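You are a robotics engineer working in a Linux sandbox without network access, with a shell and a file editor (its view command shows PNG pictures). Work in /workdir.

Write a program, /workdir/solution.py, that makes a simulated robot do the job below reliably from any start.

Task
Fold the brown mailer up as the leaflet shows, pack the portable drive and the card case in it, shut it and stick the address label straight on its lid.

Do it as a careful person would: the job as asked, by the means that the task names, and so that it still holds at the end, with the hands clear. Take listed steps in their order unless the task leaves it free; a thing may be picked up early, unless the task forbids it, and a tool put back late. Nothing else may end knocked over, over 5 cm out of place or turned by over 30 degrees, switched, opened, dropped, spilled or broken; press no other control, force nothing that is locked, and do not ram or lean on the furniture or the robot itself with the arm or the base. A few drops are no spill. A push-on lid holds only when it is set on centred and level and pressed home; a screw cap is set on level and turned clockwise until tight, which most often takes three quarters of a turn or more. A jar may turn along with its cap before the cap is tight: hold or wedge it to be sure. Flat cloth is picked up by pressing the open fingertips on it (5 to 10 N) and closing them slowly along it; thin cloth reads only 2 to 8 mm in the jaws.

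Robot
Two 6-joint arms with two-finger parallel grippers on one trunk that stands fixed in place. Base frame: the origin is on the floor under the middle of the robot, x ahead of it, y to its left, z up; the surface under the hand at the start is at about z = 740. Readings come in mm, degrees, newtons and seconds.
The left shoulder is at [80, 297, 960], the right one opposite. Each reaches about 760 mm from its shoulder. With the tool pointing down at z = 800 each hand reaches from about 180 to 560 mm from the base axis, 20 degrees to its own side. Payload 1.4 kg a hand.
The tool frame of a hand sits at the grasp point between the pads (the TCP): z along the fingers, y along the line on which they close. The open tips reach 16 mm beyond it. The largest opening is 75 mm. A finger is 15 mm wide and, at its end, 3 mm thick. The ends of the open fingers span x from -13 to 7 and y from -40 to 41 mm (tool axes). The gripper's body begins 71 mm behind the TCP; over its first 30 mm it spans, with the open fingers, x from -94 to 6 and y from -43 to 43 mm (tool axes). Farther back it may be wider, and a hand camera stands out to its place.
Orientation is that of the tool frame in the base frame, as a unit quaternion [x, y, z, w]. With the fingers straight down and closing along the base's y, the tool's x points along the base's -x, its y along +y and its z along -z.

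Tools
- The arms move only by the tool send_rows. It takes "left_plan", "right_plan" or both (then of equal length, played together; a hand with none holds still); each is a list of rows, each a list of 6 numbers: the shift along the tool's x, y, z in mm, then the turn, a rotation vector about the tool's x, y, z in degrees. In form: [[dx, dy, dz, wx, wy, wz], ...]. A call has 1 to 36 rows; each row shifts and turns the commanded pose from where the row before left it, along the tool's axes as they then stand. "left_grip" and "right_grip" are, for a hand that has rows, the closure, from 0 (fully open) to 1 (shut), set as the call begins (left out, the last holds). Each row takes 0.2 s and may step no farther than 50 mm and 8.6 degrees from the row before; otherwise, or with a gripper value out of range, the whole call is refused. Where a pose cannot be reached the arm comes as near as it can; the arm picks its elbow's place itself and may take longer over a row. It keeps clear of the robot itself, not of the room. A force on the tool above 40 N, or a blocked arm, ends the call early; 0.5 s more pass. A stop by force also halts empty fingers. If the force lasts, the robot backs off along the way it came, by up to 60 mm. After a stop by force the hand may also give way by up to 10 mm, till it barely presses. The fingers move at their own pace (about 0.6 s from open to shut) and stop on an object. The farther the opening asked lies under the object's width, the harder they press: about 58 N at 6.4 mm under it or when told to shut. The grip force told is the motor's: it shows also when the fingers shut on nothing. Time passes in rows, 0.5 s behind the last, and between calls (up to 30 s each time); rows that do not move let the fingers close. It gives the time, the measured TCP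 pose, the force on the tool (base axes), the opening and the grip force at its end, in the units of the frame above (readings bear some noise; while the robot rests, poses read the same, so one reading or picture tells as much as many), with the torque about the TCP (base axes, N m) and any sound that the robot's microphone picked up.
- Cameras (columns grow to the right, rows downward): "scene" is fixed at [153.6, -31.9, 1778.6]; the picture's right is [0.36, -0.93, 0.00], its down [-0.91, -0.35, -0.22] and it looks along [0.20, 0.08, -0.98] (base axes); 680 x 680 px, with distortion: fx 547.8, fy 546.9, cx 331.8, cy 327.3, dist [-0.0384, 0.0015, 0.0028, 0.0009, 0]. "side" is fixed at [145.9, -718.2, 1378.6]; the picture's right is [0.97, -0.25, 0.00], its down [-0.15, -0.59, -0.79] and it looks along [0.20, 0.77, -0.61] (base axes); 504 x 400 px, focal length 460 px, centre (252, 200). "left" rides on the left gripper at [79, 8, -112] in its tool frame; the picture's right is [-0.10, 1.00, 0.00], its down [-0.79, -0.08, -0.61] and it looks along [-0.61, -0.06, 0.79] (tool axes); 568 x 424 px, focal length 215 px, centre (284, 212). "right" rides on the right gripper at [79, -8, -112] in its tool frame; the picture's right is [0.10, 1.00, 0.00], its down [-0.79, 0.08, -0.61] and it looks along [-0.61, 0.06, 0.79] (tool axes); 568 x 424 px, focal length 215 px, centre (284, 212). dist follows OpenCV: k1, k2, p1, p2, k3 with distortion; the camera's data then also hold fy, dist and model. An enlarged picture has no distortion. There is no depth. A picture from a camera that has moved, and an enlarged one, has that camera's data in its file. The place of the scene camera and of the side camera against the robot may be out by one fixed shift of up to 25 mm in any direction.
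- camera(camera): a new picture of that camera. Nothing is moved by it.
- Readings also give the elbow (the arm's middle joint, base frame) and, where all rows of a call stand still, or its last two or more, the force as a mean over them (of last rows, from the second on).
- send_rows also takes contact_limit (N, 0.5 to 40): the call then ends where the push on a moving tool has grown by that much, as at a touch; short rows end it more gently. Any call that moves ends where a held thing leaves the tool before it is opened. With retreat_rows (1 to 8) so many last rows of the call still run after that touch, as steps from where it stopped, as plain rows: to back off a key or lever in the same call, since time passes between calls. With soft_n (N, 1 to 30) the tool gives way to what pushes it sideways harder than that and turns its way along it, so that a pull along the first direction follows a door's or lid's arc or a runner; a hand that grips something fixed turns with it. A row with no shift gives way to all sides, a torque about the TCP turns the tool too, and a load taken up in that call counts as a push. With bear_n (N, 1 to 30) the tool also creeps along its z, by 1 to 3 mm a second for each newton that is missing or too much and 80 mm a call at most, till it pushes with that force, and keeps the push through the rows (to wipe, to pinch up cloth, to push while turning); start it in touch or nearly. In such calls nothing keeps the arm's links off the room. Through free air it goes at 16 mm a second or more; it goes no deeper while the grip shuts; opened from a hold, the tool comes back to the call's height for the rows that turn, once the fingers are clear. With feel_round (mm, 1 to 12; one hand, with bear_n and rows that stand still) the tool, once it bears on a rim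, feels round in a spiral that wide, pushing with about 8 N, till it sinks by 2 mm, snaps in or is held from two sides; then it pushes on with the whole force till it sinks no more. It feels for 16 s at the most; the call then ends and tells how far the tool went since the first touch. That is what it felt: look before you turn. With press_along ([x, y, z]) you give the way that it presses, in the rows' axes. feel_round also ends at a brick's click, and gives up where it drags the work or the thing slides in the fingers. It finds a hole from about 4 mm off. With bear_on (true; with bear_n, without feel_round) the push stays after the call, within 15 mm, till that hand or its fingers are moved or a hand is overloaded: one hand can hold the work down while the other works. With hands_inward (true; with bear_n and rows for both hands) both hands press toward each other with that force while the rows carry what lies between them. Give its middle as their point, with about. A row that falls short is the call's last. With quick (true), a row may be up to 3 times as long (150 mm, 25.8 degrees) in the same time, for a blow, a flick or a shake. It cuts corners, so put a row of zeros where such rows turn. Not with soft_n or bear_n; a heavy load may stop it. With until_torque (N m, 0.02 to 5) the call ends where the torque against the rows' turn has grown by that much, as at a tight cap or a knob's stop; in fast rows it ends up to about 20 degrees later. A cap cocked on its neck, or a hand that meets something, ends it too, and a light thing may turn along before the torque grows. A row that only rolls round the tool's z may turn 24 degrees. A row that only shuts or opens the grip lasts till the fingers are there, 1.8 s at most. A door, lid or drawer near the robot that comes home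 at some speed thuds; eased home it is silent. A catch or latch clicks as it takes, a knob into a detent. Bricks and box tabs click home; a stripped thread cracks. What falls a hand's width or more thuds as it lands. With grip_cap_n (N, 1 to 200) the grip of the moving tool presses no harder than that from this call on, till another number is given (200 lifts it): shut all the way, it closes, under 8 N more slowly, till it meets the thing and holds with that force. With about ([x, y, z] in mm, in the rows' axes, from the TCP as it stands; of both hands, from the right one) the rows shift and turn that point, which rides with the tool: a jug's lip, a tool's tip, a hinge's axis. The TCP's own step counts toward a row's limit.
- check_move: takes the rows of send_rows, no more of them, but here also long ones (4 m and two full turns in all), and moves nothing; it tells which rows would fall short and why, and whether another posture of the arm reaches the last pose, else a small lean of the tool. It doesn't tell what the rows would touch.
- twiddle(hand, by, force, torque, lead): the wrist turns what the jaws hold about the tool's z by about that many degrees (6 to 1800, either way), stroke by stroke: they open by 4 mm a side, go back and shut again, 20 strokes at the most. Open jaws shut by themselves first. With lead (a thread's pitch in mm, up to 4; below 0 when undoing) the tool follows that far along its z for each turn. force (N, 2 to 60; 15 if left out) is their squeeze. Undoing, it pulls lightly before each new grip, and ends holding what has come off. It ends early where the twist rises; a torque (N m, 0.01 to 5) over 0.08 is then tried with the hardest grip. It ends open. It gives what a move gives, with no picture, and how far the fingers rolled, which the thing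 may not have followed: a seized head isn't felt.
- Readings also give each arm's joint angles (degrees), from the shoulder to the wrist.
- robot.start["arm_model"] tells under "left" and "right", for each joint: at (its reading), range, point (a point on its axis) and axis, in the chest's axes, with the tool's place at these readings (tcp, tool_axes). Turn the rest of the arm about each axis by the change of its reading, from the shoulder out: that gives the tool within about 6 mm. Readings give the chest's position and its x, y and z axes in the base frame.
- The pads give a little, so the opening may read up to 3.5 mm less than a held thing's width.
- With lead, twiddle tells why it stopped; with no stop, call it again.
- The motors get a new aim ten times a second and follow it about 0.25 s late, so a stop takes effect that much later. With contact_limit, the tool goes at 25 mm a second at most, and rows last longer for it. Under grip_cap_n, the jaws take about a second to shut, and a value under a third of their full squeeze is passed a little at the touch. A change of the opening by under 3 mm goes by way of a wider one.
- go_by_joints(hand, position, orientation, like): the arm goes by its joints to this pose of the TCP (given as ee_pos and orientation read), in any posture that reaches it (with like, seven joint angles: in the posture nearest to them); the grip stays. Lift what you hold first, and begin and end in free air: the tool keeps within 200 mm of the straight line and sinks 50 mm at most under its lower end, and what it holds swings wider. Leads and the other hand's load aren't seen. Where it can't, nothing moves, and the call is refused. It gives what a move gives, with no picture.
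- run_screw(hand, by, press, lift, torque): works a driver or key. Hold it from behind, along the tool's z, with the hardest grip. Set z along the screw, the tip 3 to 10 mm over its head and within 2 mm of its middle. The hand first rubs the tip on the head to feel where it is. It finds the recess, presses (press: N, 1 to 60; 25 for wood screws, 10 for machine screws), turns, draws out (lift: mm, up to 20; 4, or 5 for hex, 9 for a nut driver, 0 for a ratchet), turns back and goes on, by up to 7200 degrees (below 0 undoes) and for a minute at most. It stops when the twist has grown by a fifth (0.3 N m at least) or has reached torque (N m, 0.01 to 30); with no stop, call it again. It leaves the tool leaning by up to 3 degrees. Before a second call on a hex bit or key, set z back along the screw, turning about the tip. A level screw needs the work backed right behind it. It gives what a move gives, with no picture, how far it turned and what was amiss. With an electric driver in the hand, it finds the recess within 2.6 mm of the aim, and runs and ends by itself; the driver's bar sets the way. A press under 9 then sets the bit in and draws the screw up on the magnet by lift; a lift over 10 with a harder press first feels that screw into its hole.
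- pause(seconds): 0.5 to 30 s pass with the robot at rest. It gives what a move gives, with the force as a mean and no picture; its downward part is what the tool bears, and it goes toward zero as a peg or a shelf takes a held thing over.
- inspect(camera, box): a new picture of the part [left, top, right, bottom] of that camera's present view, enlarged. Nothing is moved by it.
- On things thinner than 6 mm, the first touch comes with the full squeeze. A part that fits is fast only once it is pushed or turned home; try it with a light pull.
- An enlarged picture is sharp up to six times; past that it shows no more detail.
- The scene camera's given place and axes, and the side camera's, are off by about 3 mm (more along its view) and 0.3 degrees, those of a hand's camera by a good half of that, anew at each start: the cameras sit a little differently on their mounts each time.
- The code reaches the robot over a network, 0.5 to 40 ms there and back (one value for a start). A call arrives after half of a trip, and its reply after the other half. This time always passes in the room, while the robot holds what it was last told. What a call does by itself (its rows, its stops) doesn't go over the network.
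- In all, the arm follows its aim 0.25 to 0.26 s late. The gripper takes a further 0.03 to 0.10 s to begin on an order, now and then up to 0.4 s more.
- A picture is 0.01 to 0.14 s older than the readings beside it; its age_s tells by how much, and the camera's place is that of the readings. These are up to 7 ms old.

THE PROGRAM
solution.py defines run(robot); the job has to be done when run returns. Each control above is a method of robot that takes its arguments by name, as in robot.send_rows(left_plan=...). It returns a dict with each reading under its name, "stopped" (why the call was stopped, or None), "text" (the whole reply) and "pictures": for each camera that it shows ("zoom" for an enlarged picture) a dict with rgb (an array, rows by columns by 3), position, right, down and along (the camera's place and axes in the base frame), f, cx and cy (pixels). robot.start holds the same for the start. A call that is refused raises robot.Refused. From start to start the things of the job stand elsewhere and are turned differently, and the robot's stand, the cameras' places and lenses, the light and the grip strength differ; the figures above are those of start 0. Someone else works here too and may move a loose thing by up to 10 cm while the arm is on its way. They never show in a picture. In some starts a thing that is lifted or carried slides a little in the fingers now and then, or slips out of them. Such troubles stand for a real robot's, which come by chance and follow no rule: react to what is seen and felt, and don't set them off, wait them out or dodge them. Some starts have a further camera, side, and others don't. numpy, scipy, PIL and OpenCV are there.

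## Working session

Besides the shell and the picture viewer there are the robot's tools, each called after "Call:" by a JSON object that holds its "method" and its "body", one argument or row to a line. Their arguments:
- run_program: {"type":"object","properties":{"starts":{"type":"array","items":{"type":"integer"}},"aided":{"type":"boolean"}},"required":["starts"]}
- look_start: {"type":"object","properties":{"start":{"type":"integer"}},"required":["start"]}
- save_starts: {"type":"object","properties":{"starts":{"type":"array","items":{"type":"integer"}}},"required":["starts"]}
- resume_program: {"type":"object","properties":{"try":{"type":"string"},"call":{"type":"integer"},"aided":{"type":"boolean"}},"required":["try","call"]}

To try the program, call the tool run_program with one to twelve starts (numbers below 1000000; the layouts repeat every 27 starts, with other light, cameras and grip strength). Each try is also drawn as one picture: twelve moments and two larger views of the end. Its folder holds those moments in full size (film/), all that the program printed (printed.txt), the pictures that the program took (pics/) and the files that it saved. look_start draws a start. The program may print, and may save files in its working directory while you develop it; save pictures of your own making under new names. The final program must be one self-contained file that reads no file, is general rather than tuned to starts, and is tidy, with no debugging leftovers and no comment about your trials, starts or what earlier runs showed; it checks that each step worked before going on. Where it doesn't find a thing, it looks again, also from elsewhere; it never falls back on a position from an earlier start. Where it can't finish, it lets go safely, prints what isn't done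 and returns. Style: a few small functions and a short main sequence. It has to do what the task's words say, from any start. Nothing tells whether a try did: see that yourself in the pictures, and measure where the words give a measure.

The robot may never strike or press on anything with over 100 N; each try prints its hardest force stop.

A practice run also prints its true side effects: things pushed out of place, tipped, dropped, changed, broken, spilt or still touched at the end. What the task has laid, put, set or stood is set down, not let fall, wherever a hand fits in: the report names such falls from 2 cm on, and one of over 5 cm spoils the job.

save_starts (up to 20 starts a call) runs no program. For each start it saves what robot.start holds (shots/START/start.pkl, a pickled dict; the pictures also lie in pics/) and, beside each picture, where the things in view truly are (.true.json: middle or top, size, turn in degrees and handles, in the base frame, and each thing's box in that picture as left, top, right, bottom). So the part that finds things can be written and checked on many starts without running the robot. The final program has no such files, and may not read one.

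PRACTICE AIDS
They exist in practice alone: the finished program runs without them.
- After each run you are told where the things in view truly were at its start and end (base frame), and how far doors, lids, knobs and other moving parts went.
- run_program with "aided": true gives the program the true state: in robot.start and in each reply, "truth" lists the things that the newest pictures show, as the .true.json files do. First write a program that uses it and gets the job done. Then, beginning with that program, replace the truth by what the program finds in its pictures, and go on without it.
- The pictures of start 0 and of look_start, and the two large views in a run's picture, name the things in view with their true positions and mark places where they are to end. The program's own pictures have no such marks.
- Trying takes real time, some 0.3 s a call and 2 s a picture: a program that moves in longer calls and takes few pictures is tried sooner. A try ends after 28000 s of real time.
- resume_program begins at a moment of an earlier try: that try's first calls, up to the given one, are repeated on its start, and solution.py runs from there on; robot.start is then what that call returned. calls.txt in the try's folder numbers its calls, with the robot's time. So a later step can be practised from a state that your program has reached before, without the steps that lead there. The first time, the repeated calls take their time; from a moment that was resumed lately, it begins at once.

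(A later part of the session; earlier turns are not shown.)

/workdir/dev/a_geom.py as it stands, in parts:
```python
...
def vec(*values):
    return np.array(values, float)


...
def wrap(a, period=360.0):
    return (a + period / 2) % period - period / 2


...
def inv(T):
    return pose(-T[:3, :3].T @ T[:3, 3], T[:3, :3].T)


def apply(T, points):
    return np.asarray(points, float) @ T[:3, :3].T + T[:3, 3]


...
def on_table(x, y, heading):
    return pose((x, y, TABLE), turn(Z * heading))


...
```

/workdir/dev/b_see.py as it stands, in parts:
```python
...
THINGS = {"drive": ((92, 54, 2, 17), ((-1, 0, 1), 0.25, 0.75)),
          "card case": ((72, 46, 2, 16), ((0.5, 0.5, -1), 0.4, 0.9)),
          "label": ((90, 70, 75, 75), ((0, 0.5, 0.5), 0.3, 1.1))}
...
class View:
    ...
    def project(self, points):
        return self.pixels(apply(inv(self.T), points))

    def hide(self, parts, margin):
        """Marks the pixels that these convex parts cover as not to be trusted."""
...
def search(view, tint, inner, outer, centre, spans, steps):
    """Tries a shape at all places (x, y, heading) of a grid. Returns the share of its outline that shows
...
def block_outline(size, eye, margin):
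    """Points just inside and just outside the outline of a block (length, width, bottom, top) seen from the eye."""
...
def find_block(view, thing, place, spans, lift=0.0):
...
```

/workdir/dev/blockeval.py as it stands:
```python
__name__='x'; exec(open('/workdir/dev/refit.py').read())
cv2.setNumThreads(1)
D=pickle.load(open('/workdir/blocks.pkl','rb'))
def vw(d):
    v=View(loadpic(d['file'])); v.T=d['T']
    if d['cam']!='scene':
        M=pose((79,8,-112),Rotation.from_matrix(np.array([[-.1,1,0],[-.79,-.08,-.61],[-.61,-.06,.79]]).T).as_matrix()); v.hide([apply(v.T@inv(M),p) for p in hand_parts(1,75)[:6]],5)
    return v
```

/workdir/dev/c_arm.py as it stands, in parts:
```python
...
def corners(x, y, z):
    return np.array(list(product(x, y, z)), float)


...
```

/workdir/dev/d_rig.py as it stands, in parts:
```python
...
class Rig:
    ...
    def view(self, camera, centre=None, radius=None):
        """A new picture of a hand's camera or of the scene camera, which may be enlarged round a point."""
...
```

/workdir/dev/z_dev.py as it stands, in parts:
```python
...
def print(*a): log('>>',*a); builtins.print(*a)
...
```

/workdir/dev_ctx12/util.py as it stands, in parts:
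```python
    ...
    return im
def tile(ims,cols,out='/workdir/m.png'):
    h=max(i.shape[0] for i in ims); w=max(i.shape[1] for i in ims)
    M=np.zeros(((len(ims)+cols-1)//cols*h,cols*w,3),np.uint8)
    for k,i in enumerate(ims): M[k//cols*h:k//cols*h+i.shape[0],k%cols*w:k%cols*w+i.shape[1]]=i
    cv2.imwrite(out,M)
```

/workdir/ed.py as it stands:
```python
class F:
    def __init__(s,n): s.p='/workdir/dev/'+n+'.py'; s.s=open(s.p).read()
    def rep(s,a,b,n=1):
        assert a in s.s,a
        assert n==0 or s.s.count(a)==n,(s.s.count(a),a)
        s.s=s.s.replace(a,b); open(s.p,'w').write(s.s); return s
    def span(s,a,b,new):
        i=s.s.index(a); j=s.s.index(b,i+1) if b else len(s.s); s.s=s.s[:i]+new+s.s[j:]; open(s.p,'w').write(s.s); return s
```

```bash
cd /workdir; cat > /tmp/t1.py <<'EOF'
exec(open('/workdir/dev/blockeval.py').read())
sel=[d for d in D if d['cam']=='in box'][::3][:8]+[d for d in D if d['cam']=='1' and d['share']<0.45 and d['tip']<80][::25][:4]
ims=[]
for d in sel:
    v=vw(d); im=cv2.cvtColor(v.rgb,cv2.COLOR_RGB2BGR).copy()
    size=THINGS[d['thing']][0]
    P=apply(on_table(*d['true']),corners((-size[0]/2,size[0]/2),(-size[1]/2,size[1]/2),[size[3]+(2.5 if d['cam']=='in box' else 0)]))[[0,1,3,2]]
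    for p in v.project(P): cv2.circle(im,tuple(int(x) for x in p),2,(0,0,255),-1)
    cv2.putText(im,'%s %d %.2f'%(d['run'],d['n'],d['share']),(5,15),0,.5,(255,255,255),1); ims.append(im)
cv2.imwrite('/workdir/m.png',np.vstack([np.hstack(ims[i:i+4]) for i in range(0,12,4)]))
EOF
python3 /tmp/t1.py
```

```text
(no output)
```

View /workdir/m.png

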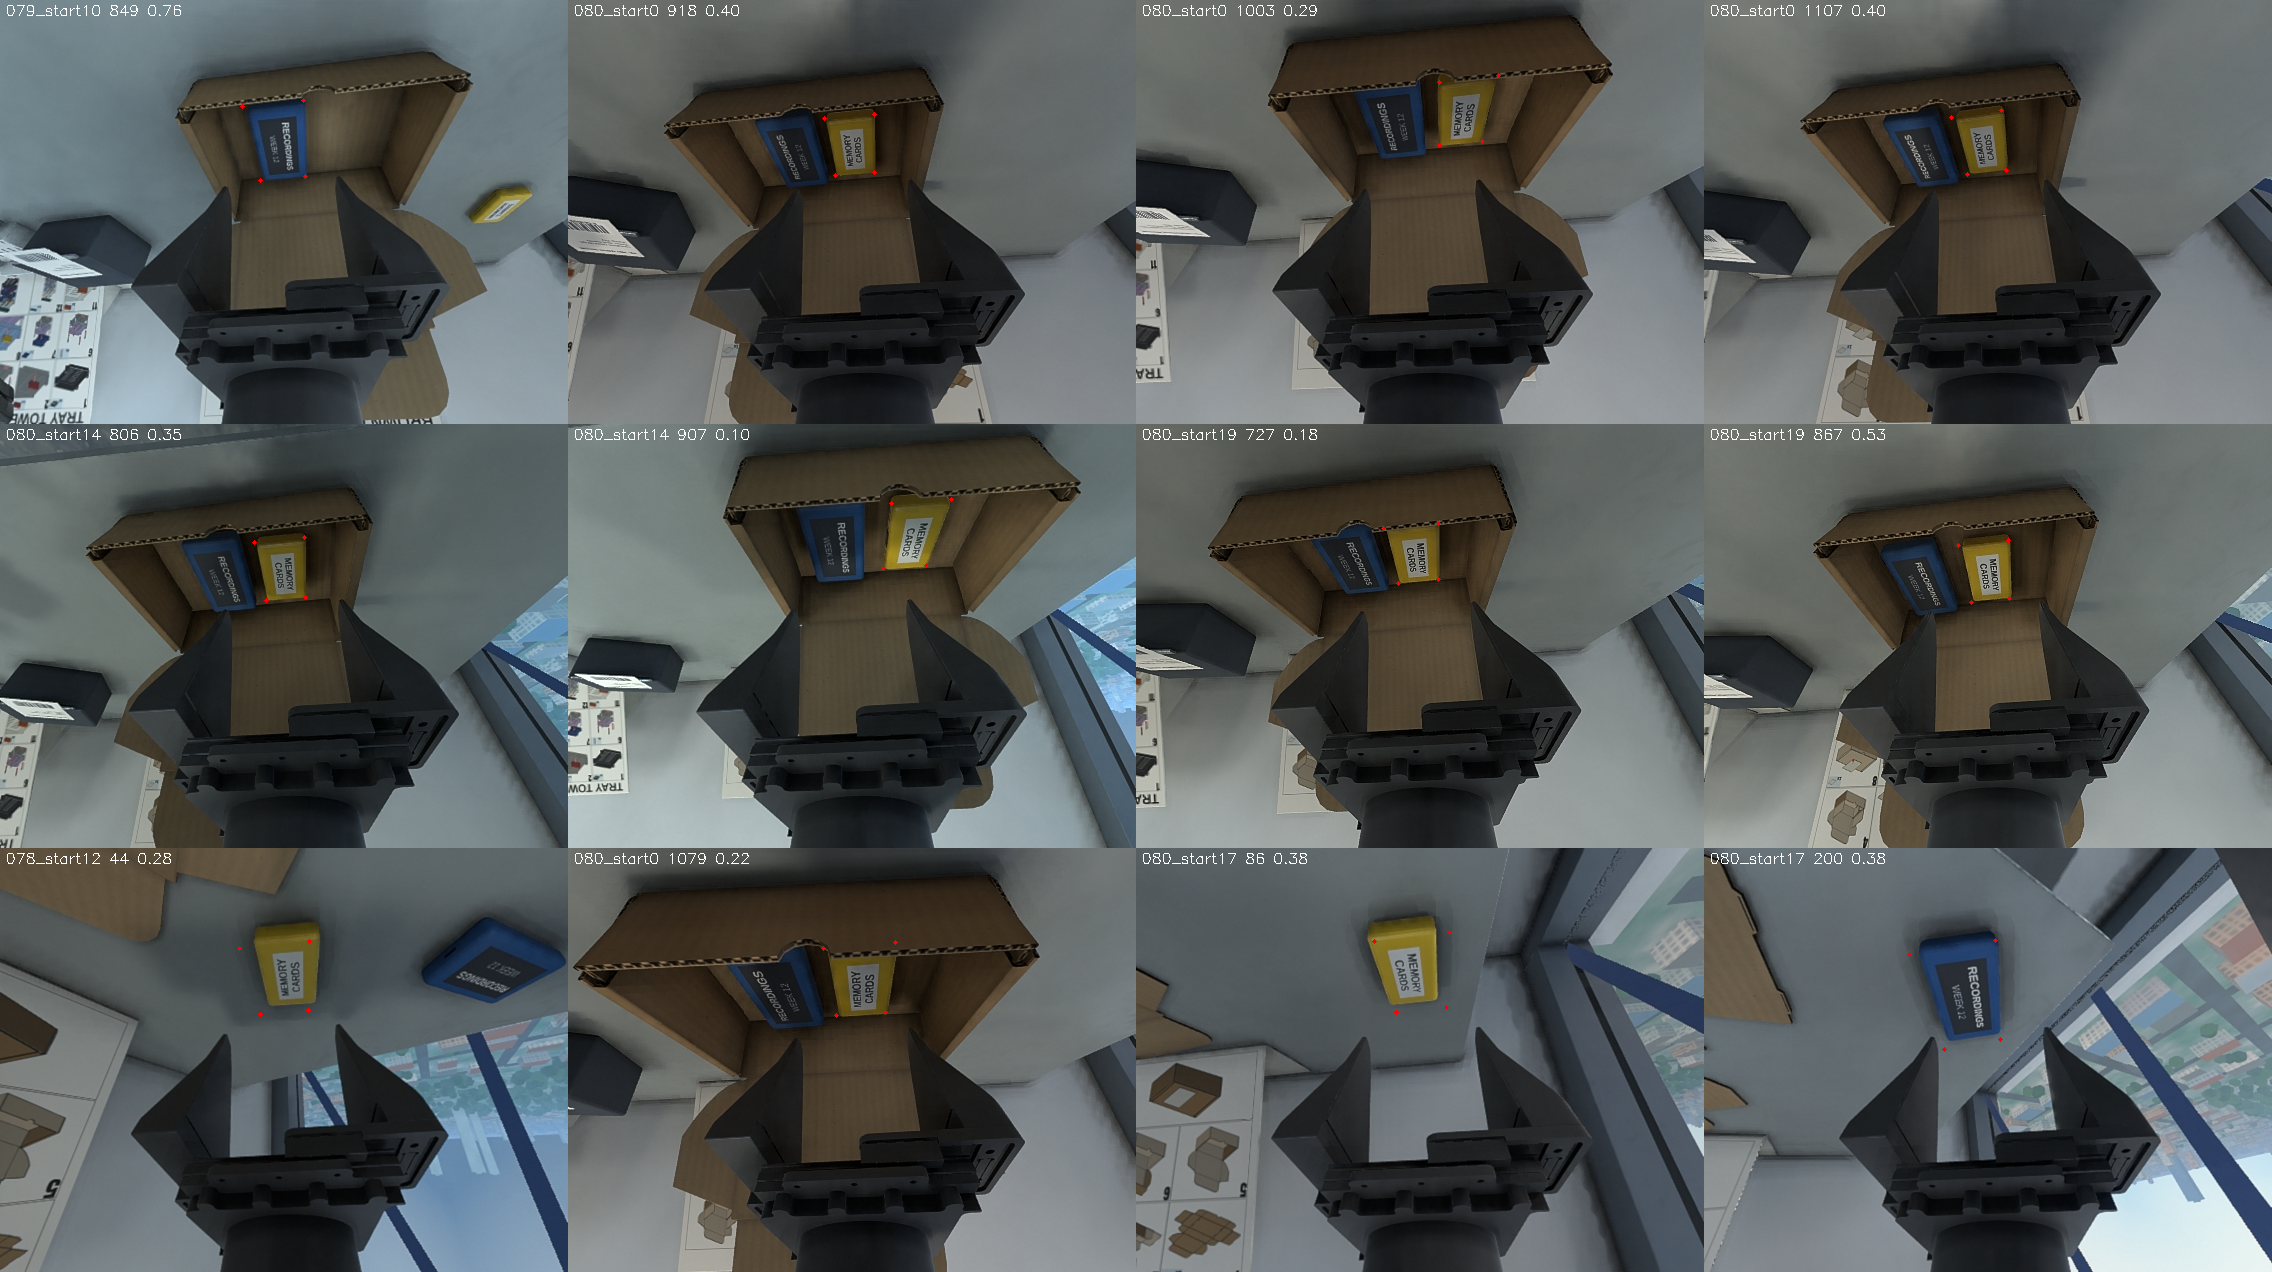

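```bash
cd /workdir; cat > /tmp/t1.py <<'EOF'
exec(open('/workdir/dev/blockeval.py').read())
import sys
def fb(view,thing,place,spans,lift,size,tint,scales,inn=4):
    best=[]
    def stage(size,margin,steps,place,spans):
        eye = apply(inv(on_table(*place)), view.T[:3, 3])
        flat = size if margin < 9 else (*size[:2], np.mean(size[2:]), np.mean(size[2:]))
        blur = 2 * np.linalg.norm(eye) / view.f[0]
        return search(view, tint, *block_outline(flat, eye, max(margin, blur)), place, spans, steps)
    size=np.add(size,(0,0,lift,lift))
    s0,place=stage(size,9,(6,6,12),place,spans)
    s1,place=stage(size,4,(2,2,3),place,(12,12,24))
    (s2,place),k=max((stage(size*(k,k,1,1),2.5,(1,1,1.5),place,(4,4,6)),k) for k in scales)
    return s0,s1,s2,k,vec(*place)
cfg={'A':{'drive':((89,52,2,15),((-1,0,1),.25,.75)),'card case':((69,44,2,14),((-1,2,-1),.2,.55))},
     'B':{'drive':((89,52,2,15),((-1,0,1),.2,.6)),'card case':((69,44,2,14),((0,1,-1),.2,.6))}}
name=sys.argv[1]; out=[]
for i,d in enumerate(D):
    if d['cam']!='in box' and i%4: continue
    v=vw(d); size,tint=cfg[name][d['thing']]
    box=d['cam']=='in box'
    r=fb(v,d['thing'],d['true']+(13,-9,15),(30,50,24) if box else (120,120,90),2.5*box,size,tint,(.92,.96,1,1.04))
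    e=r[4]-d['true']; e[2]=wrap(e[2],180)
    out.append((d['thing'],d['cam'] if d['cam']!='1' else 'near' if d['tip']<80 else 'far',d['z']>760 or (d['run'] in('080_start0','080_start14','080_start19') and d['n']>720 and not box),*r[:4],*e,d['run'],d['n']))
pickle.dump(out,open('/tmp/o%s.pkl'%name,'wb'))
for k in sorted({o[:2] for o in out}):
    A=np.array([o[3:10] for o in out if o[:2]==k and not o[2]])
    if len(A): print(name,k,len(A),'share min/10%/med',[np.percentile(A[:,j],[0,10,50]).round(2).tolist() for j in range(3)],'k',A[:,3].mean().round(3),'err med',np.median(A[:,4:],0).round(1),'90%',np.percentile(np.abs(A[:,4:]),90,axis=0).round(1))
EOF
(python3 /tmp/t1.py A > /tmp/a.txt &  python3 /tmp/t1.py B > /tmp/b.txt; wait); cat /tmp/a.txt /tmp/b.txt
```

```text
A ('card case', 'far') 12 share min/10%/med [[0.0, 0.29, 0.62], [0.0, 0.32, 0.56], [0.0, 0.25, 0.64]] k 0.98 err med [-1.   2.5  0. ] 90% [29.   9.8 72.8]
A ('card case', 'in box') 20 share min/10%/med [[0.77, 0.8, 0.92], [0.61, 0.65, 0.95], [0.58, 0.8, 0.9]] k 1.004 err med [2. 1. 0.] 90% [8.2 2.  1.5]
A ('card case', 'near') 23 share min/10%/med [[0.6, 0.63, 0.7], [0.6, 0.89, 0.95], [0.82, 0.9, 0.94]] k 0.983 err med [-2.  1.  0.] 90% [8.8 6.8 1.5]
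A ('card case', 'scene') 11 share min/10%/med [[0.86, 0.86, 0.94], [0.87, 0.88, 0.93], [0.88, 0.88, 0.93]] k 1.007 err med [-1. -1.  0.] 90% [2.  3.  1.5]
A ('drive', 'far') 25 share min/10%/med [[0.62, 0.7, 0.88], [0.56, 0.88, 0.92], [0.61, 0.88, 0.92]] k 0.971 err med [-6.  8.  0.] 90% [7.  8.  0.9]
A ('drive', 'in box') 6 share min/10%/med [[0.96, 0.96, 0.96], [0.96, 0.96, 0.96], [0.96, 0.96, 0.96]] k 0.987 err med [4.5 0.5 0. ] 90% [5.  2.5 0.8]
A ('drive', 'near') 23 share min/10%/med [[0.55, 0.59, 0.63], [0.47, 0.92, 0.95], [0.51, 0.9, 0.93]] k 0.993 err med [-2.  2.  0.] 90% [7.8 4.  1.5]
B ('card case', 'far') 12 share min/10%/med [[0.0, 0.35, 0.68], [0.0, 0.36, 0.72], [0.0, 0.28, 0.77]] k 0.987 err med [-1.   2.5  0. ] 90% [28.9  9.8 73.1]
B ('card case', 'in box') 20 share min/10%/med [[0.73, 0.74, 0.87], [0.6, 0.62, 0.94], [0.63, 0.69, 0.86]] k 1.002 err med [3. 1. 0.] 90% [10.   2.   1.5]
B ('card case', 'near') 23 share min/10%/med [[0.61, 0.66, 0.71], [0.65, 0.94, 0.96], [0.92, 0.93, 0.95]] k 0.988 err med [-2.  1.  0.] 90% [8.8 6.8 1.5]
B ('card case', 'scene') 11 share min/10%/med [[0.92, 0.92, 0.95], [0.94, 0.94, 0.95], [0.94, 0.94, 0.96]] k 1.022 err med [-1. -1.  0.] 90% [2.  3.  1.5]
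B ('drive', 'far') 25 share min/10%/med [[0.71, 0.76, 0.93], [0.71, 0.93, 0.96], [0.75, 0.93, 0.96]] k 0.973 err med [-6.  7.  0.] 90% [7.  8.  1.5]
B ('drive', 'in box') 6 share min/10%/med [[0.96, 0.96, 0.96], [0.96, 0.96, 0.96], [0.96, 0.96, 0.96]] k 0.98 err med [4.5 1.  0. ] 90% [5.  1.5 1.5]
B ('drive', 'near') 23 share min/10%/med [[0.57, 0.61, 0.66], [0.53, 0.95, 0.96], [0.57, 0.95, 0.96]] k 0.993 err med [-2.  2.  0.] 90% [7.8 4.  1.5]
```

```bash
cd /workdir; cat > /tmp/e1.py <<'EOF'
from ed import F
b=F('b_see')
b.rep('''THINGS = {"drive": ((92, 54, 2, 17), ((-1, 0, 1), 0.25, 0.75)),
          "card case": ((72, 46, 2, 16), ((0.5, 0.5, -1), 0.4, 0.9)),''','''THINGS = {"drive": ((89, 52, 2, 15), ((-1, 0, 1), 0.2, 0.65)),
          "card case": ((69, 44, 2, 14), ((-0.7, 1.7, -1), 0.2, 0.55)),''')
b.span("def find_block(","def find_leaflet",'''def find_block(view, thing, place, spans, lift=0.0):
    size, tint = THINGS[thing]
    size = np.add(size, (0, 0, lift, lift))
    stages = ((9, (6, 6, 12), [1]), (4, (2, 2, 3), [1]), (2.5, (0.7, 0.7, 1), (0.92, 0.96, 1, 1.04)))
    for margin, steps, scales in stages:
        eye = apply(inv(on_table(*place)), view.T[:3, 3])
        flat = size if margin < 9 else (*size[:2], np.mean(size[2:]), np.mean(size[2:]))
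        blur = 2 * np.linalg.norm(eye) / view.f[0]
        outlines = [block_outline(np.multiply(flat, (scale, scale, 1, 1)), eye, max(margin, blur)) for scale in scales]
        share, place = max(search(view, tint, *outline, place, spans, steps) for outline in outlines)
        spans = np.multiply(steps, 2)
    return share, vec(*place)


''')
EOF
python3 /tmp/e1.py; cat > /tmp/t1.py <<'EOF'
exec(open('/workdir/dev/blockeval.py').read())
import sys
out=[]; half=int(sys.argv[1])
for i,d in enumerate(D):
    box=d['cam']=='in box'
    if (not box and i%6) or (i//6)%2!=half: continue
    v=vw(d); kind=d['cam'] if d['cam']!='1' else 'near' if d['tip']<80 else 'far'
    inb=not box and d['run'] in('080_start0','080_start14','080_start19') and d['n']>720
    place,spans=(d['true']+(13,-9,15),(30,50,24)) if box else (d['true']+(13,-9,15),(120,120,90)) if kind=='near' else ((430,230,0),(300,280,90))
    t=time.time(); s,p=find_block(v,d['thing'],place,spans,2.5*box); t=time.time()-t
    v.hide([apply(on_table(*d['true']),corners((-55,55),(-38,38),(0,20)))],0); 
    s2,p2=find_block(v,d['thing'],place,spans,2.5*box)
    print(d['thing'][:5],kind,inb,d['run'],d['n'],'%.2f'%s,(p-d['true'])[:2].round(),'false %.2f'%s2,p2.round(),'%.1fs'%t)
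EOF
(python3 /tmp/t1.py 0 > /tmp/a.txt &  python3 /tmp/t1.py 1 > /tmp/b.txt; wait); cat /tmp/a.txt /tmp/b.txt | sort | awk '{for(i=1;i<=NF;i++) if($i=="false") f=$(i+1); for(i=1;i<=NF;i++) if($i ~ /^[01]\.[0-9][0-9]$/){s=$i;break}; if(s<0.75||f>0.3)print}'; cat /tmp/a.txt /tmp/b.txt | wc -l;  cat /tmp/a.txt | tail -3
```

```text
card  far False 078_start14 38 0.42 [-6.  9.] false 0.00 [114. -62. 114.] 0.8s
card  far False 079_start10 38 0.00 [-466. -270.] false 0.00 [114. -62. 114.] 0.8s
card  far False 080_start25 65 0.00 [-461. -280.] false 0.00 [114. -62. 114.] 0.7s
card  far False 080_start9 38 0.00 [-562. -358.] false 0.00 [114. -62. 114.] 0.6s
card  far True 080_start0 1024 0.60 [  1. -10.] false 0.00 [114. -62. 114.] 0.8s
card  far True 080_start0 1046 0.72 [  3. -13.] false 0.00 [114. -62. 114.] 0.6s
card  in box False 080_start0 1109 0.72 [8. 2.] false 0.00 [ 374.   62. -138.] 0.1s
card  in box False 080_start0 920 0.57 [ 2. -0.] false 0.02 [ 381.    1. -160.] 0.1s
card  near True 080_start0 1079 0.57 [5. 2.] false 0.00 [ 376.   60. -146.] 0.1s
card  near True 080_start0 1091 0.56 [9. 4.] false 0.00 [ 376.   61. -144.] 0.2s
card  near True 080_start0 952 0.56 [5. 1.] false 0.03 [ 370.   25. -251.] 0.2s
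card  near True 080_start0 962 0.57 [9. 0.] false 0.04 [ 384.   16. -159.] 0.1s
card  near True 080_start0 983 0.59 [5. 1.] false 0.00 [ 276.  114. -182.] 0.1s
card  near True 080_start14 833 0.59 [ 9. -0.] false 0.09 [516. -82.  -2.] 0.1s
card  near True 080_start19 752 0.58 [5. 1.] false 0.03 [513. -58.  -8.] 0.2s
card  near True 080_start19 794 0.58 [7. 2.] false 0.04 [511. -47. -10.] 0.2s
card  scene True 080_start0 930 0.72 [-0. -1.] false 0.00 [387.  15.  37.] 0.6s
card  scene True 080_start0 941 0.73 [-0. -1.] false 0.00 [387.  15.  37.] 0.8s
card  scene True 080_start0 972 0.74 [ 0. -2.] false 0.00 [377.  31.  13.] 0.6s
drive far False 078_start0 36 0.93 [-3.  2.] false 0.42 [189. 319. -54.] 0.8s
drive far False 078_start9 36 0.96 [-0.  2.] false 0.37 [227.  26.  60.] 0.7s
drive far False 079_start7 37 0.95 [-1.  5.] false 0.31 [504. 259. -61.] 0.7s
drive far False 080_start17 120 0.95 [-6.  8.] false 0.45 [549. 257.  80.] 0.6s
drive far False 080_start17 132 0.95 [-5.  9.] false 0.44 [551. 256.  80.] 0.9s
drive far False 080_start17 147 0.95 [-5.  9.] false 0.45 [551. 256.  82.] 0.6s
drive far False 080_start17 159 0.95 [-6.  8.] false 0.44 [549. 254.  81.] 0.7s
drive far False 080_start17 171 0.95 [-6.  8.] false 0.45 [548. 255.  80.] 0.8s
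drive far False 080_start17 186 0.95 [-5.  8.] false 0.44 [549. 256.  80.] 0.6s
drive far False 080_start17 198 0.95 [-7.  7.] false 0.43 [548. 258.  84.] 0.8s
drive far False 080_start17 210 0.95 [-6.  8.] false 0.45 [550. 255.  82.] 0.6s
drive far False 080_start17 225 0.95 [-6.  7.] false 0.45 [548. 257.  80.] 0.8s
drive far False 080_start17 237 0.95 [-6.  8.] false 0.45 [550. 255.  81.] 0.7s
drive far False 080_start25 102 0.72 [-10.   3.] false 0.17 [745. -50. -49.] 0.8s
drive far False 080_start25 112 0.72 [-11.   4.] false 0.16 [740. -15.  45.] 0.7s
drive near False 079_start10 76 0.95 [-4.  4.] false 0.61 [573. 310.  91.] 0.2s
drive near False 079_start7 77 0.95 [-6.  6.] false 0.50 [567. 286.  94.] 0.2s
drive near False 080_start22 748 0.95 [ 2. -1.] false 0.58 [578. 267. -88.] 0.1s
drive near False 080_start25 90 0.94 [-7. -0.] false 0.54 [569. 251. 271.] 0.1s
drive scene False 080_start25 122 0.92 [ 1. -3.] false 0.50 [583. 249.  81.] 0.6s
124
drive near False 080_start7 77 0.94 [-2.  3.] false 0.26 [490. 234.  67.] 0.1s
drive near False 080_start9 64 0.96 [-3.  0.] false 0.29 [ 714.  300. -190.] 0.1s
drive in box False 080_start9 805 0.96 [ 5. -1.] false 0.00 [ 411.  -46. -143.] 0.1s
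```

```bash
cd /workdir; python3 dev/calfit.py x 2>&1 | cut -c1-200 | sed 's/lin cost//; s/exact cost//' | head -40; cat dev/z_dev.py | head -120
```

```text
 0 l  43 rms 1.2  39 rms 1.2 29  -0.3   0.9  -0.1  -2.2  -1.2  -3.1  -0.1  -0.2   1.2   0.2  -0.1 -10.9   1.1   1.3  -0.1  -0.2   2.1  -0.5   1.1
 0 r  33 rms 1.3  30 rms 1.2 22   0.0   1.6   0.8  -1.4  -1.5  -2.3  -0.1  -0.0   0.4   0.0  -0.2  -0.3  -1.5   4.0  -0.2  -1.4   0.1  -0.0  -1.1
 7 l  67 rms 1.6  60 rms 1.5 28  -1.5  -1.2   1.2   3.7  -1.4   1.3   0.1   0.3   0.7  -0.3  -0.4  25.4   1.9  -1.8   0.7  -0.5  -0.7   2.1   2.3
 7 r  34 rms 1.4  32 rms 1.4 22  -0.1   0.7   0.3  -1.3   0.8   1.2   0.1  -0.3   0.7  -0.4   0.1  -6.0   1.9  -0.0   0.0  -0.9   0.5   0.5  -0.7
 9 l  41 rms 1.3  39 rms 1.3 27   0.4   1.3   0.4  -1.4   1.2   0.8  -0.1  -0.1   0.7  -0.4   0.2  -3.8  -0.8  -1.6  -0.0  -0.9   1.2   1.8   0.9
 9 r  45 rms 1.7  43 rms 1.7 23   0.2  -0.6  -1.0   0.1  -0.1   0.5   0.1   0.4  -0.4  -0.5  -0.2  -1.9  -1.7  -3.7  -0.4  -0.6  -2.4  -2.3   1.7
12 l  18 rms 1.1  15 rms 1.0 16  -0.2  -0.2   0.4  -1.8  -0.8  -1.6   0.2  -0.1  -0.8   1.2   0.4  -7.9   0.3  -2.2  -0.4  -0.6   0.0   1.3  -1.6
12 r  6 rms 0.7  6 rms 0.7 12  -0.0  -0.0   0.4  -0.9  -0.3  -0.5   0.0  -0.0   0.4  -0.0  -0.2  -0.4  -0.1   1.6  -0.1  -0.2  -0.6  -0.2  -0.1
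17 l  79 rms 3.7  62 rms 3.4 14  -0.8  -0.5   2.6 -10.7  -0.7  -1.5   0.2   0.9   0.2   0.2   0.0 -15.6  -3.5  12.2  -0.8  -0.4  -1.6   3.8  -5.4
17 r  10 rms 0.7  6 rms 0.7 10  -1.1   0.4   0.8   2.9  -1.8   2.0  -0.0   0.1   0.2  -0.1   0.0  16.5   0.7   0.7  -0.4  -0.2  -1.2  -0.6  -0.1
14 l  62 rms 1.8  59 rms 1.8 28   0.4   0.8   0.5   2.4   1.3  -0.7   0.1  -0.3   0.1  -0.1  -0.2  10.0   1.6  -2.4   0.2  -0.7  -1.1   0.2   0.8
14 r  48 rms 1.6  45 rms 1.5 22  -0.7  -0.6   0.4   2.1  -1.6  -1.1   0.2  -0.1   0.3   0.3  -0.3   7.4   0.4  -4.6  -0.0  -0.8   0.7  -0.4   0.7
22 l  58 rms 1.6  53 rms 1.6 27  -1.0  -0.7   0.4  -0.6  -2.8  -0.1   0.2   0.1   0.2  -0.3  -0.4  -0.0  -4.1  -4.1   0.4  -0.6  -2.7   2.4   3.1
22 r  34 rms 1.5  31 rms 1.5 22  -0.5  -0.1   0.5  -1.3  -2.2  -0.5  -0.0  -0.0   0.4  -0.6   0.2  -2.5  -2.0  -0.8  -0.3  -0.2  -1.6  -0.7   1.1
 3 l  12 rms 1.1  11 rms 1.1 15  -0.2   0.4   0.7  -1.4  -0.8   0.4   0.1  -0.2  -0.1   0.2   0.1  -3.3  -2.5  -1.0  -0.3  -0.3  -1.4   0.0   1.1
 3 r  17 rms 0.9  11 rms 0.9 11   0.8  -0.3   0.8   1.0   3.5  -2.1   0.0   0.0   0.5   0.2  -0.2   8.4   6.7  -0.2  -0.1  -0.1   0.6  -1.7   0.2
19 l  58 rms 1.7  55 rms 1.8 26  -0.7   0.0  -0.7   3.4  -2.5  -0.7   0.2   0.2   1.0   1.3  -0.0  10.8   0.1  -1.7  -0.3  -1.0   1.5   2.3   3.0
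19 r  46 rms 1.4  37 rms 1.4 23  -0.9   1.3   0.4   1.9  -3.6   2.0  -0.0   0.2  -0.4  -0.9  -0.4  14.2  -3.9   3.0  -0.3  -0.7   2.9   0.2   0.0
25 l  22 rms 1.2  18 rms 1.2 15   0.9  -0.3   0.2  -1.2   2.5  -2.3   0.2  -0.1  -0.1   0.1   0.1  -5.6   2.1  -3.3  -0.1  -0.3  -1.7   0.5   2.1
25 r  25 rms 1.5  21 rms 1.5 11   0.7   0.7   0.6   0.3   0.2  -3.2  -0.0  -0.0   0.8   0.4  -0.1   6.3  -1.7   2.5  -0.1  -0.7   3.3   1.4  -2.2


# ================================================================ development harness
import sys, pickle, os, glob, time, traceback, builtins
np.set_printoptions(precision=1, suppress=True, linewidth=200)
LOGF=open('log.txt','w',buffering=1); T0=time.time()
def log(*a): builtins.print(*a,file=LOGF)
def print(*a): log('>>',*a); builtins.print(*a)
SHORT={'front wall':'front','back wall':'back','lid':'lid','tuck flap':'flap'}
for _s,_n in ((1,'left '),(-1,'right ')):
    SHORT.update({_n+'front ear':('front ear',_s),_n+'back ear':('back ear',_s),_n+'lid wing':('wing',_s),_n+'outer wall':('outer',_s),_n+'wall top':('top',_s),_n+'inner wall':('inner',_s)})
def nm(k): return k if isinstance(k,str) else ''.join(w[0] for w in k[0].split())+('L' if k[1]>0 else 'R')
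def caller():
    return '/'.join([f.name for f in traceback.extract_stack() if f.name in globals() and f.name not in ('run','attempt','fold','go','caller','log','say','tr','peek','report','dev_look','dev_see','see','confirm','dev_attempt','_attempt')][-2:])
class Counter:
    def __init__(s,robot,n=0): s.r=robot; s.n=n; s.start=robot.start; s.Refused=robot.Refused; s.truth={}; s.fresh={}
    def __getattr__(s,name):
        f=getattr(s.r,name)
        def call(**kw):
            r=f(**kw); s.n+=1
            for l in r.get('text','').split('\n'):
                if name not in ('camera','inspect') and not l.startswith(('time_s','left_','right_','chest','left joints allow','right joints allow','truth','stops so far')) and 'mean' not in l and l.strip(): log('  TXT',s.n,caller(),l[:200])
            if 'left_wrist_force' in r and max(np.linalg.norm(r[h+'_wrist_force']) for h in ('left','right'))>35: log('  F',s.n,caller(),*[np.round(r[h+'_wrist_force']).astype(int) for h in ('left','right')])
            if r.get('pictures'):
                for t in r.get('truth',[]): s.truth[t['name']]=t; s.fresh[t['name']]=t
            return r
        return call
def true_angles(d): return {SHORT[k[13:]]:t['now'] for k,t in d.items() if k[13:] in SHORT and 'now' in t}
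def report(rig,tag='',share=None):
    R=rig.robot; ta=true_angles(R.fresh); m=R.fresh.get('brown mailer'); R.fresh={}; last=R.__dict__.setdefault('last',{})
    wrong=lambda k: share is not None and k in ta and abs(ta[k]-rig.angles[k])>3.5
    keys=[k for k in ta if wrong(k) or abs(ta[k]-last.get(k,0))>2.5]; last.update({k:ta[k] for k in keys})
    log(R.n,tag,'' if share is None else 'q%.2f'%share,'' if not m else 'box %.0f %.0f %.0f err %.0f %.0f %.0f%s'%(*rig.mean[44:47],*(rig.mean[44:46]-m['centre'][:2]),wrap(rig.mean[46]-m['yaw']-90,180),' TILT%s'%m['tilt'] if m['tilt']>0 else ''),' '.join(('%s=%.0f(seen %.0f)'%(nm(k),ta[k],rig.angles[k]) if wrong(k) else '%s=%.0f'%(nm(k),ta[k])) for k in keys),'' if ta or share is None else ' '.join('%s~%.0f'%(nm(k),a) for k,a in rig.angles.items() if abs(a)>3))
def overlay(rig,v):
    im=v.rgb[...,::-1].astype(np.float32); im=np.clip(im*110/im.mean(),0,255).astype(np.uint8)
    poses=folded(rig.angles); T=inv(v.T)@rig.mailer
    for n,p in PANELS.items():
        P=apply(T@poses[n],p[3])
        if P[:,2].min()>10: cv2.polylines(im,[(np.clip(v.pixels(P),-5000,5000)*16).astype(np.int32)],True,(0,255,0),1,cv2.LINE_AA,4)
    cs,_=cv2.findContours((v.clear<.5).astype(np.uint8),cv2.RETR_LIST,cv2.CHAIN_APPROX_SIMPLE); cv2.drawContours(im,cs,-1,(0,0,255),1)
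    return im
def state(rig):
    d={k:v for k,v in rig.__dict__.items() if k not in ('robot','views')}; d['n']=rig.robot.n; d['truth']=rig.robot.truth; d['job']=globals().get('JOBI',0)
    d['scene']={k:(v.shape if k=='rgb' else v) for k,v in rig.scene.__dict__.items() if k not in ('log','warmth','light','clear')}; d['reply']={k:v for k,v in rig.reply.items() if k!='pictures'}
    return d
_view=Rig.view
def dev_view(rig,*a,**k):
    v=_view(rig,*a,**k); v.n=rig.robot.n
    if not globals().get('MOCK'):
        im=v.rgb[...,::-1].astype(np.float32); cv2.imwrite('r%04d_%s.jpg'%(v.n,v.camera),np.clip(im*110/im.mean(),0,255).astype(np.uint8))
    return v
Rig.view=dev_view
_look=Rig.look
def dev_look(rig,cameras,*a,**kw):
    before=pickle.dumps(state(rig)); ok=_look(rig,cameras,*a,**kw); ta=true_angles(rig.robot.fresh); m=rig.robot.fresh.get('brown mailer'); report(rig,'look '+caller(),rig.share)
    for v in rig.views: cv2.imwrite('o%04d_%s.jpg'%(v.n,v.camera),overlay(rig,v))
    if ta: pickle.dump(dict(before=before,a=a,kw=kw,ta=ta,m=m,caller=caller(),views=[{k:(cv2.imencode('.png',x)[1] if k=='rgb' else np.packbits(x>.5) if k=='clear' else x) for k,x in v.__dict__.items() if k not in ('log','warmth','light')} for v in rig.views]),open('look%04d.pkl'%rig.robot.n,'wb'))
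    return ok
Rig.look=dev_look
_see=see
def see(rig,*a,**k):
    _see(rig,*a,**k); ck(rig)
def peek(rig,tag='',cams=('scene',)):
    if globals().get('MOCK'): return
    for c in cams: rig.view(c,apply(rig.mailer,(20,0,40)),300)
    report(rig,tag)
def say(rig,s,tag='',*more):
    if isinstance(s,str):
        t=[t for k,t in rig.robot.truth.items() if s in k and k.count(' ')<2]
        return log(rig.robot.n,s,tag,'%.2f'%more[0],np.array(more[1]),'true',t and (t[0]['centre'],t[0]['yaw']))
    if globals().get('MOCK'): return
    v=hand_values(inv(rig.mailer)@rig.where(s))*[1,s,1,s,1,s]; a=hand_values(inv(rig.mailer)@rig.aimed(s))*[1,s,1,s,1,s]; I=lambda x:' '.join('%.0f'%y for y in x)
    if more: return log(rig.robot.n,' ',tag,'short','%.1f %.1f %.1f'%tuple(rig.short(s,more[0])@rig.mailer[:3,:3]*[1,s,1]),'F',I(rig.felt(s)),'other',I(rig.felt(-s)))
    log(rig.robot.n,tag,HAND[s][0],'at',I(v),'lag',I((a-v)[:3]),'F',I(rig.felt(s)),'w',rig.opening(s))
def tr(rig,s,tag):
    if globals().get('MOCK') or not TRACE: return
    peek(rig,'  %s F%s w%s'%(tag,[int(rig.load(k)) for k in HAND],[rig.opening(k) for k in HAND]),[s])
def ck(rig,name=None):
    if not globals().get('MOCK'): pickle.dump(state(rig),open('ck_%s.pkl'%(name or rig.robot.n),'wb'))
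def load_rig(robot):
    RESUME=None
    if robot.start.get('time_s',1)>0 and not globals().get('MOCK'):
        m=re.search(r'start(\d+)',os.getcwd()); RESUME=RESUMES[m[1]] if len(RESUMES)>1 else list(RESUMES.values())[0]
    if not RESUME:
        rig=Rig(Counter(robot)); rig.robot.truth={t['name']:t for t in robot.start.get('truth',[])}; return rig
    global JOBI
    d=pickle.load(open(RESUME,'rb')); JOBI=d.pop('job'); rig=Rig.__new__(Rig); rig.robot=Counter(robot,d.pop('n')); rig.robot.truth=d.pop('truth'); rig.__dict__.update(d); rig.rests={k:(T,TIP if (p==TIP).all() else BAR) for k,(T,p) in rig.rests.items()}
    rig.scene=View.__new__(View); rig.scene.__dict__.update(d['scene']); rig.scene.rgb=np.zeros(rig.scene.rgb,np.uint8); return rig
JOBI=0; FAILS=[0]
_withdraw=withdraw
def withdraw(rig):
    FAILS[0]+=1
    if FAILS[0]>MAXFAIL and not globals().get('MOCK'): raise Beaten('dev: too many failures')
    _withdraw(rig)
def run(robot):
    global JOBI
    rig=load_rig(robot)
    for JOBI in range(JOBI,min(len(JOB),UNTIL)):
        what,step=JOB[JOBI]; log('==',JOBI,what,rig.robot.n,'t=%.0f real %.0f cpu %.0f'%(rig.reply['time_s'],time.time()-T0,time.process_time())); ck(rig,'job%d'%JOBI)
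        try: step(rig)
        except (Stuck,Beaten) as reason: peek(rig,'end'); print('Not done:',what,reason,'call',rig.robot.n,'real %.0f'%(time.time()-T0)); return
    JOBI+=1; ck(rig,'job%d'%JOBI); print('done: calls %d t=%.0f real %.0f cpu %.0f'%(rig.robot.n,rig.reply['time_s'],time.time()-T0,time.process_time()))
```

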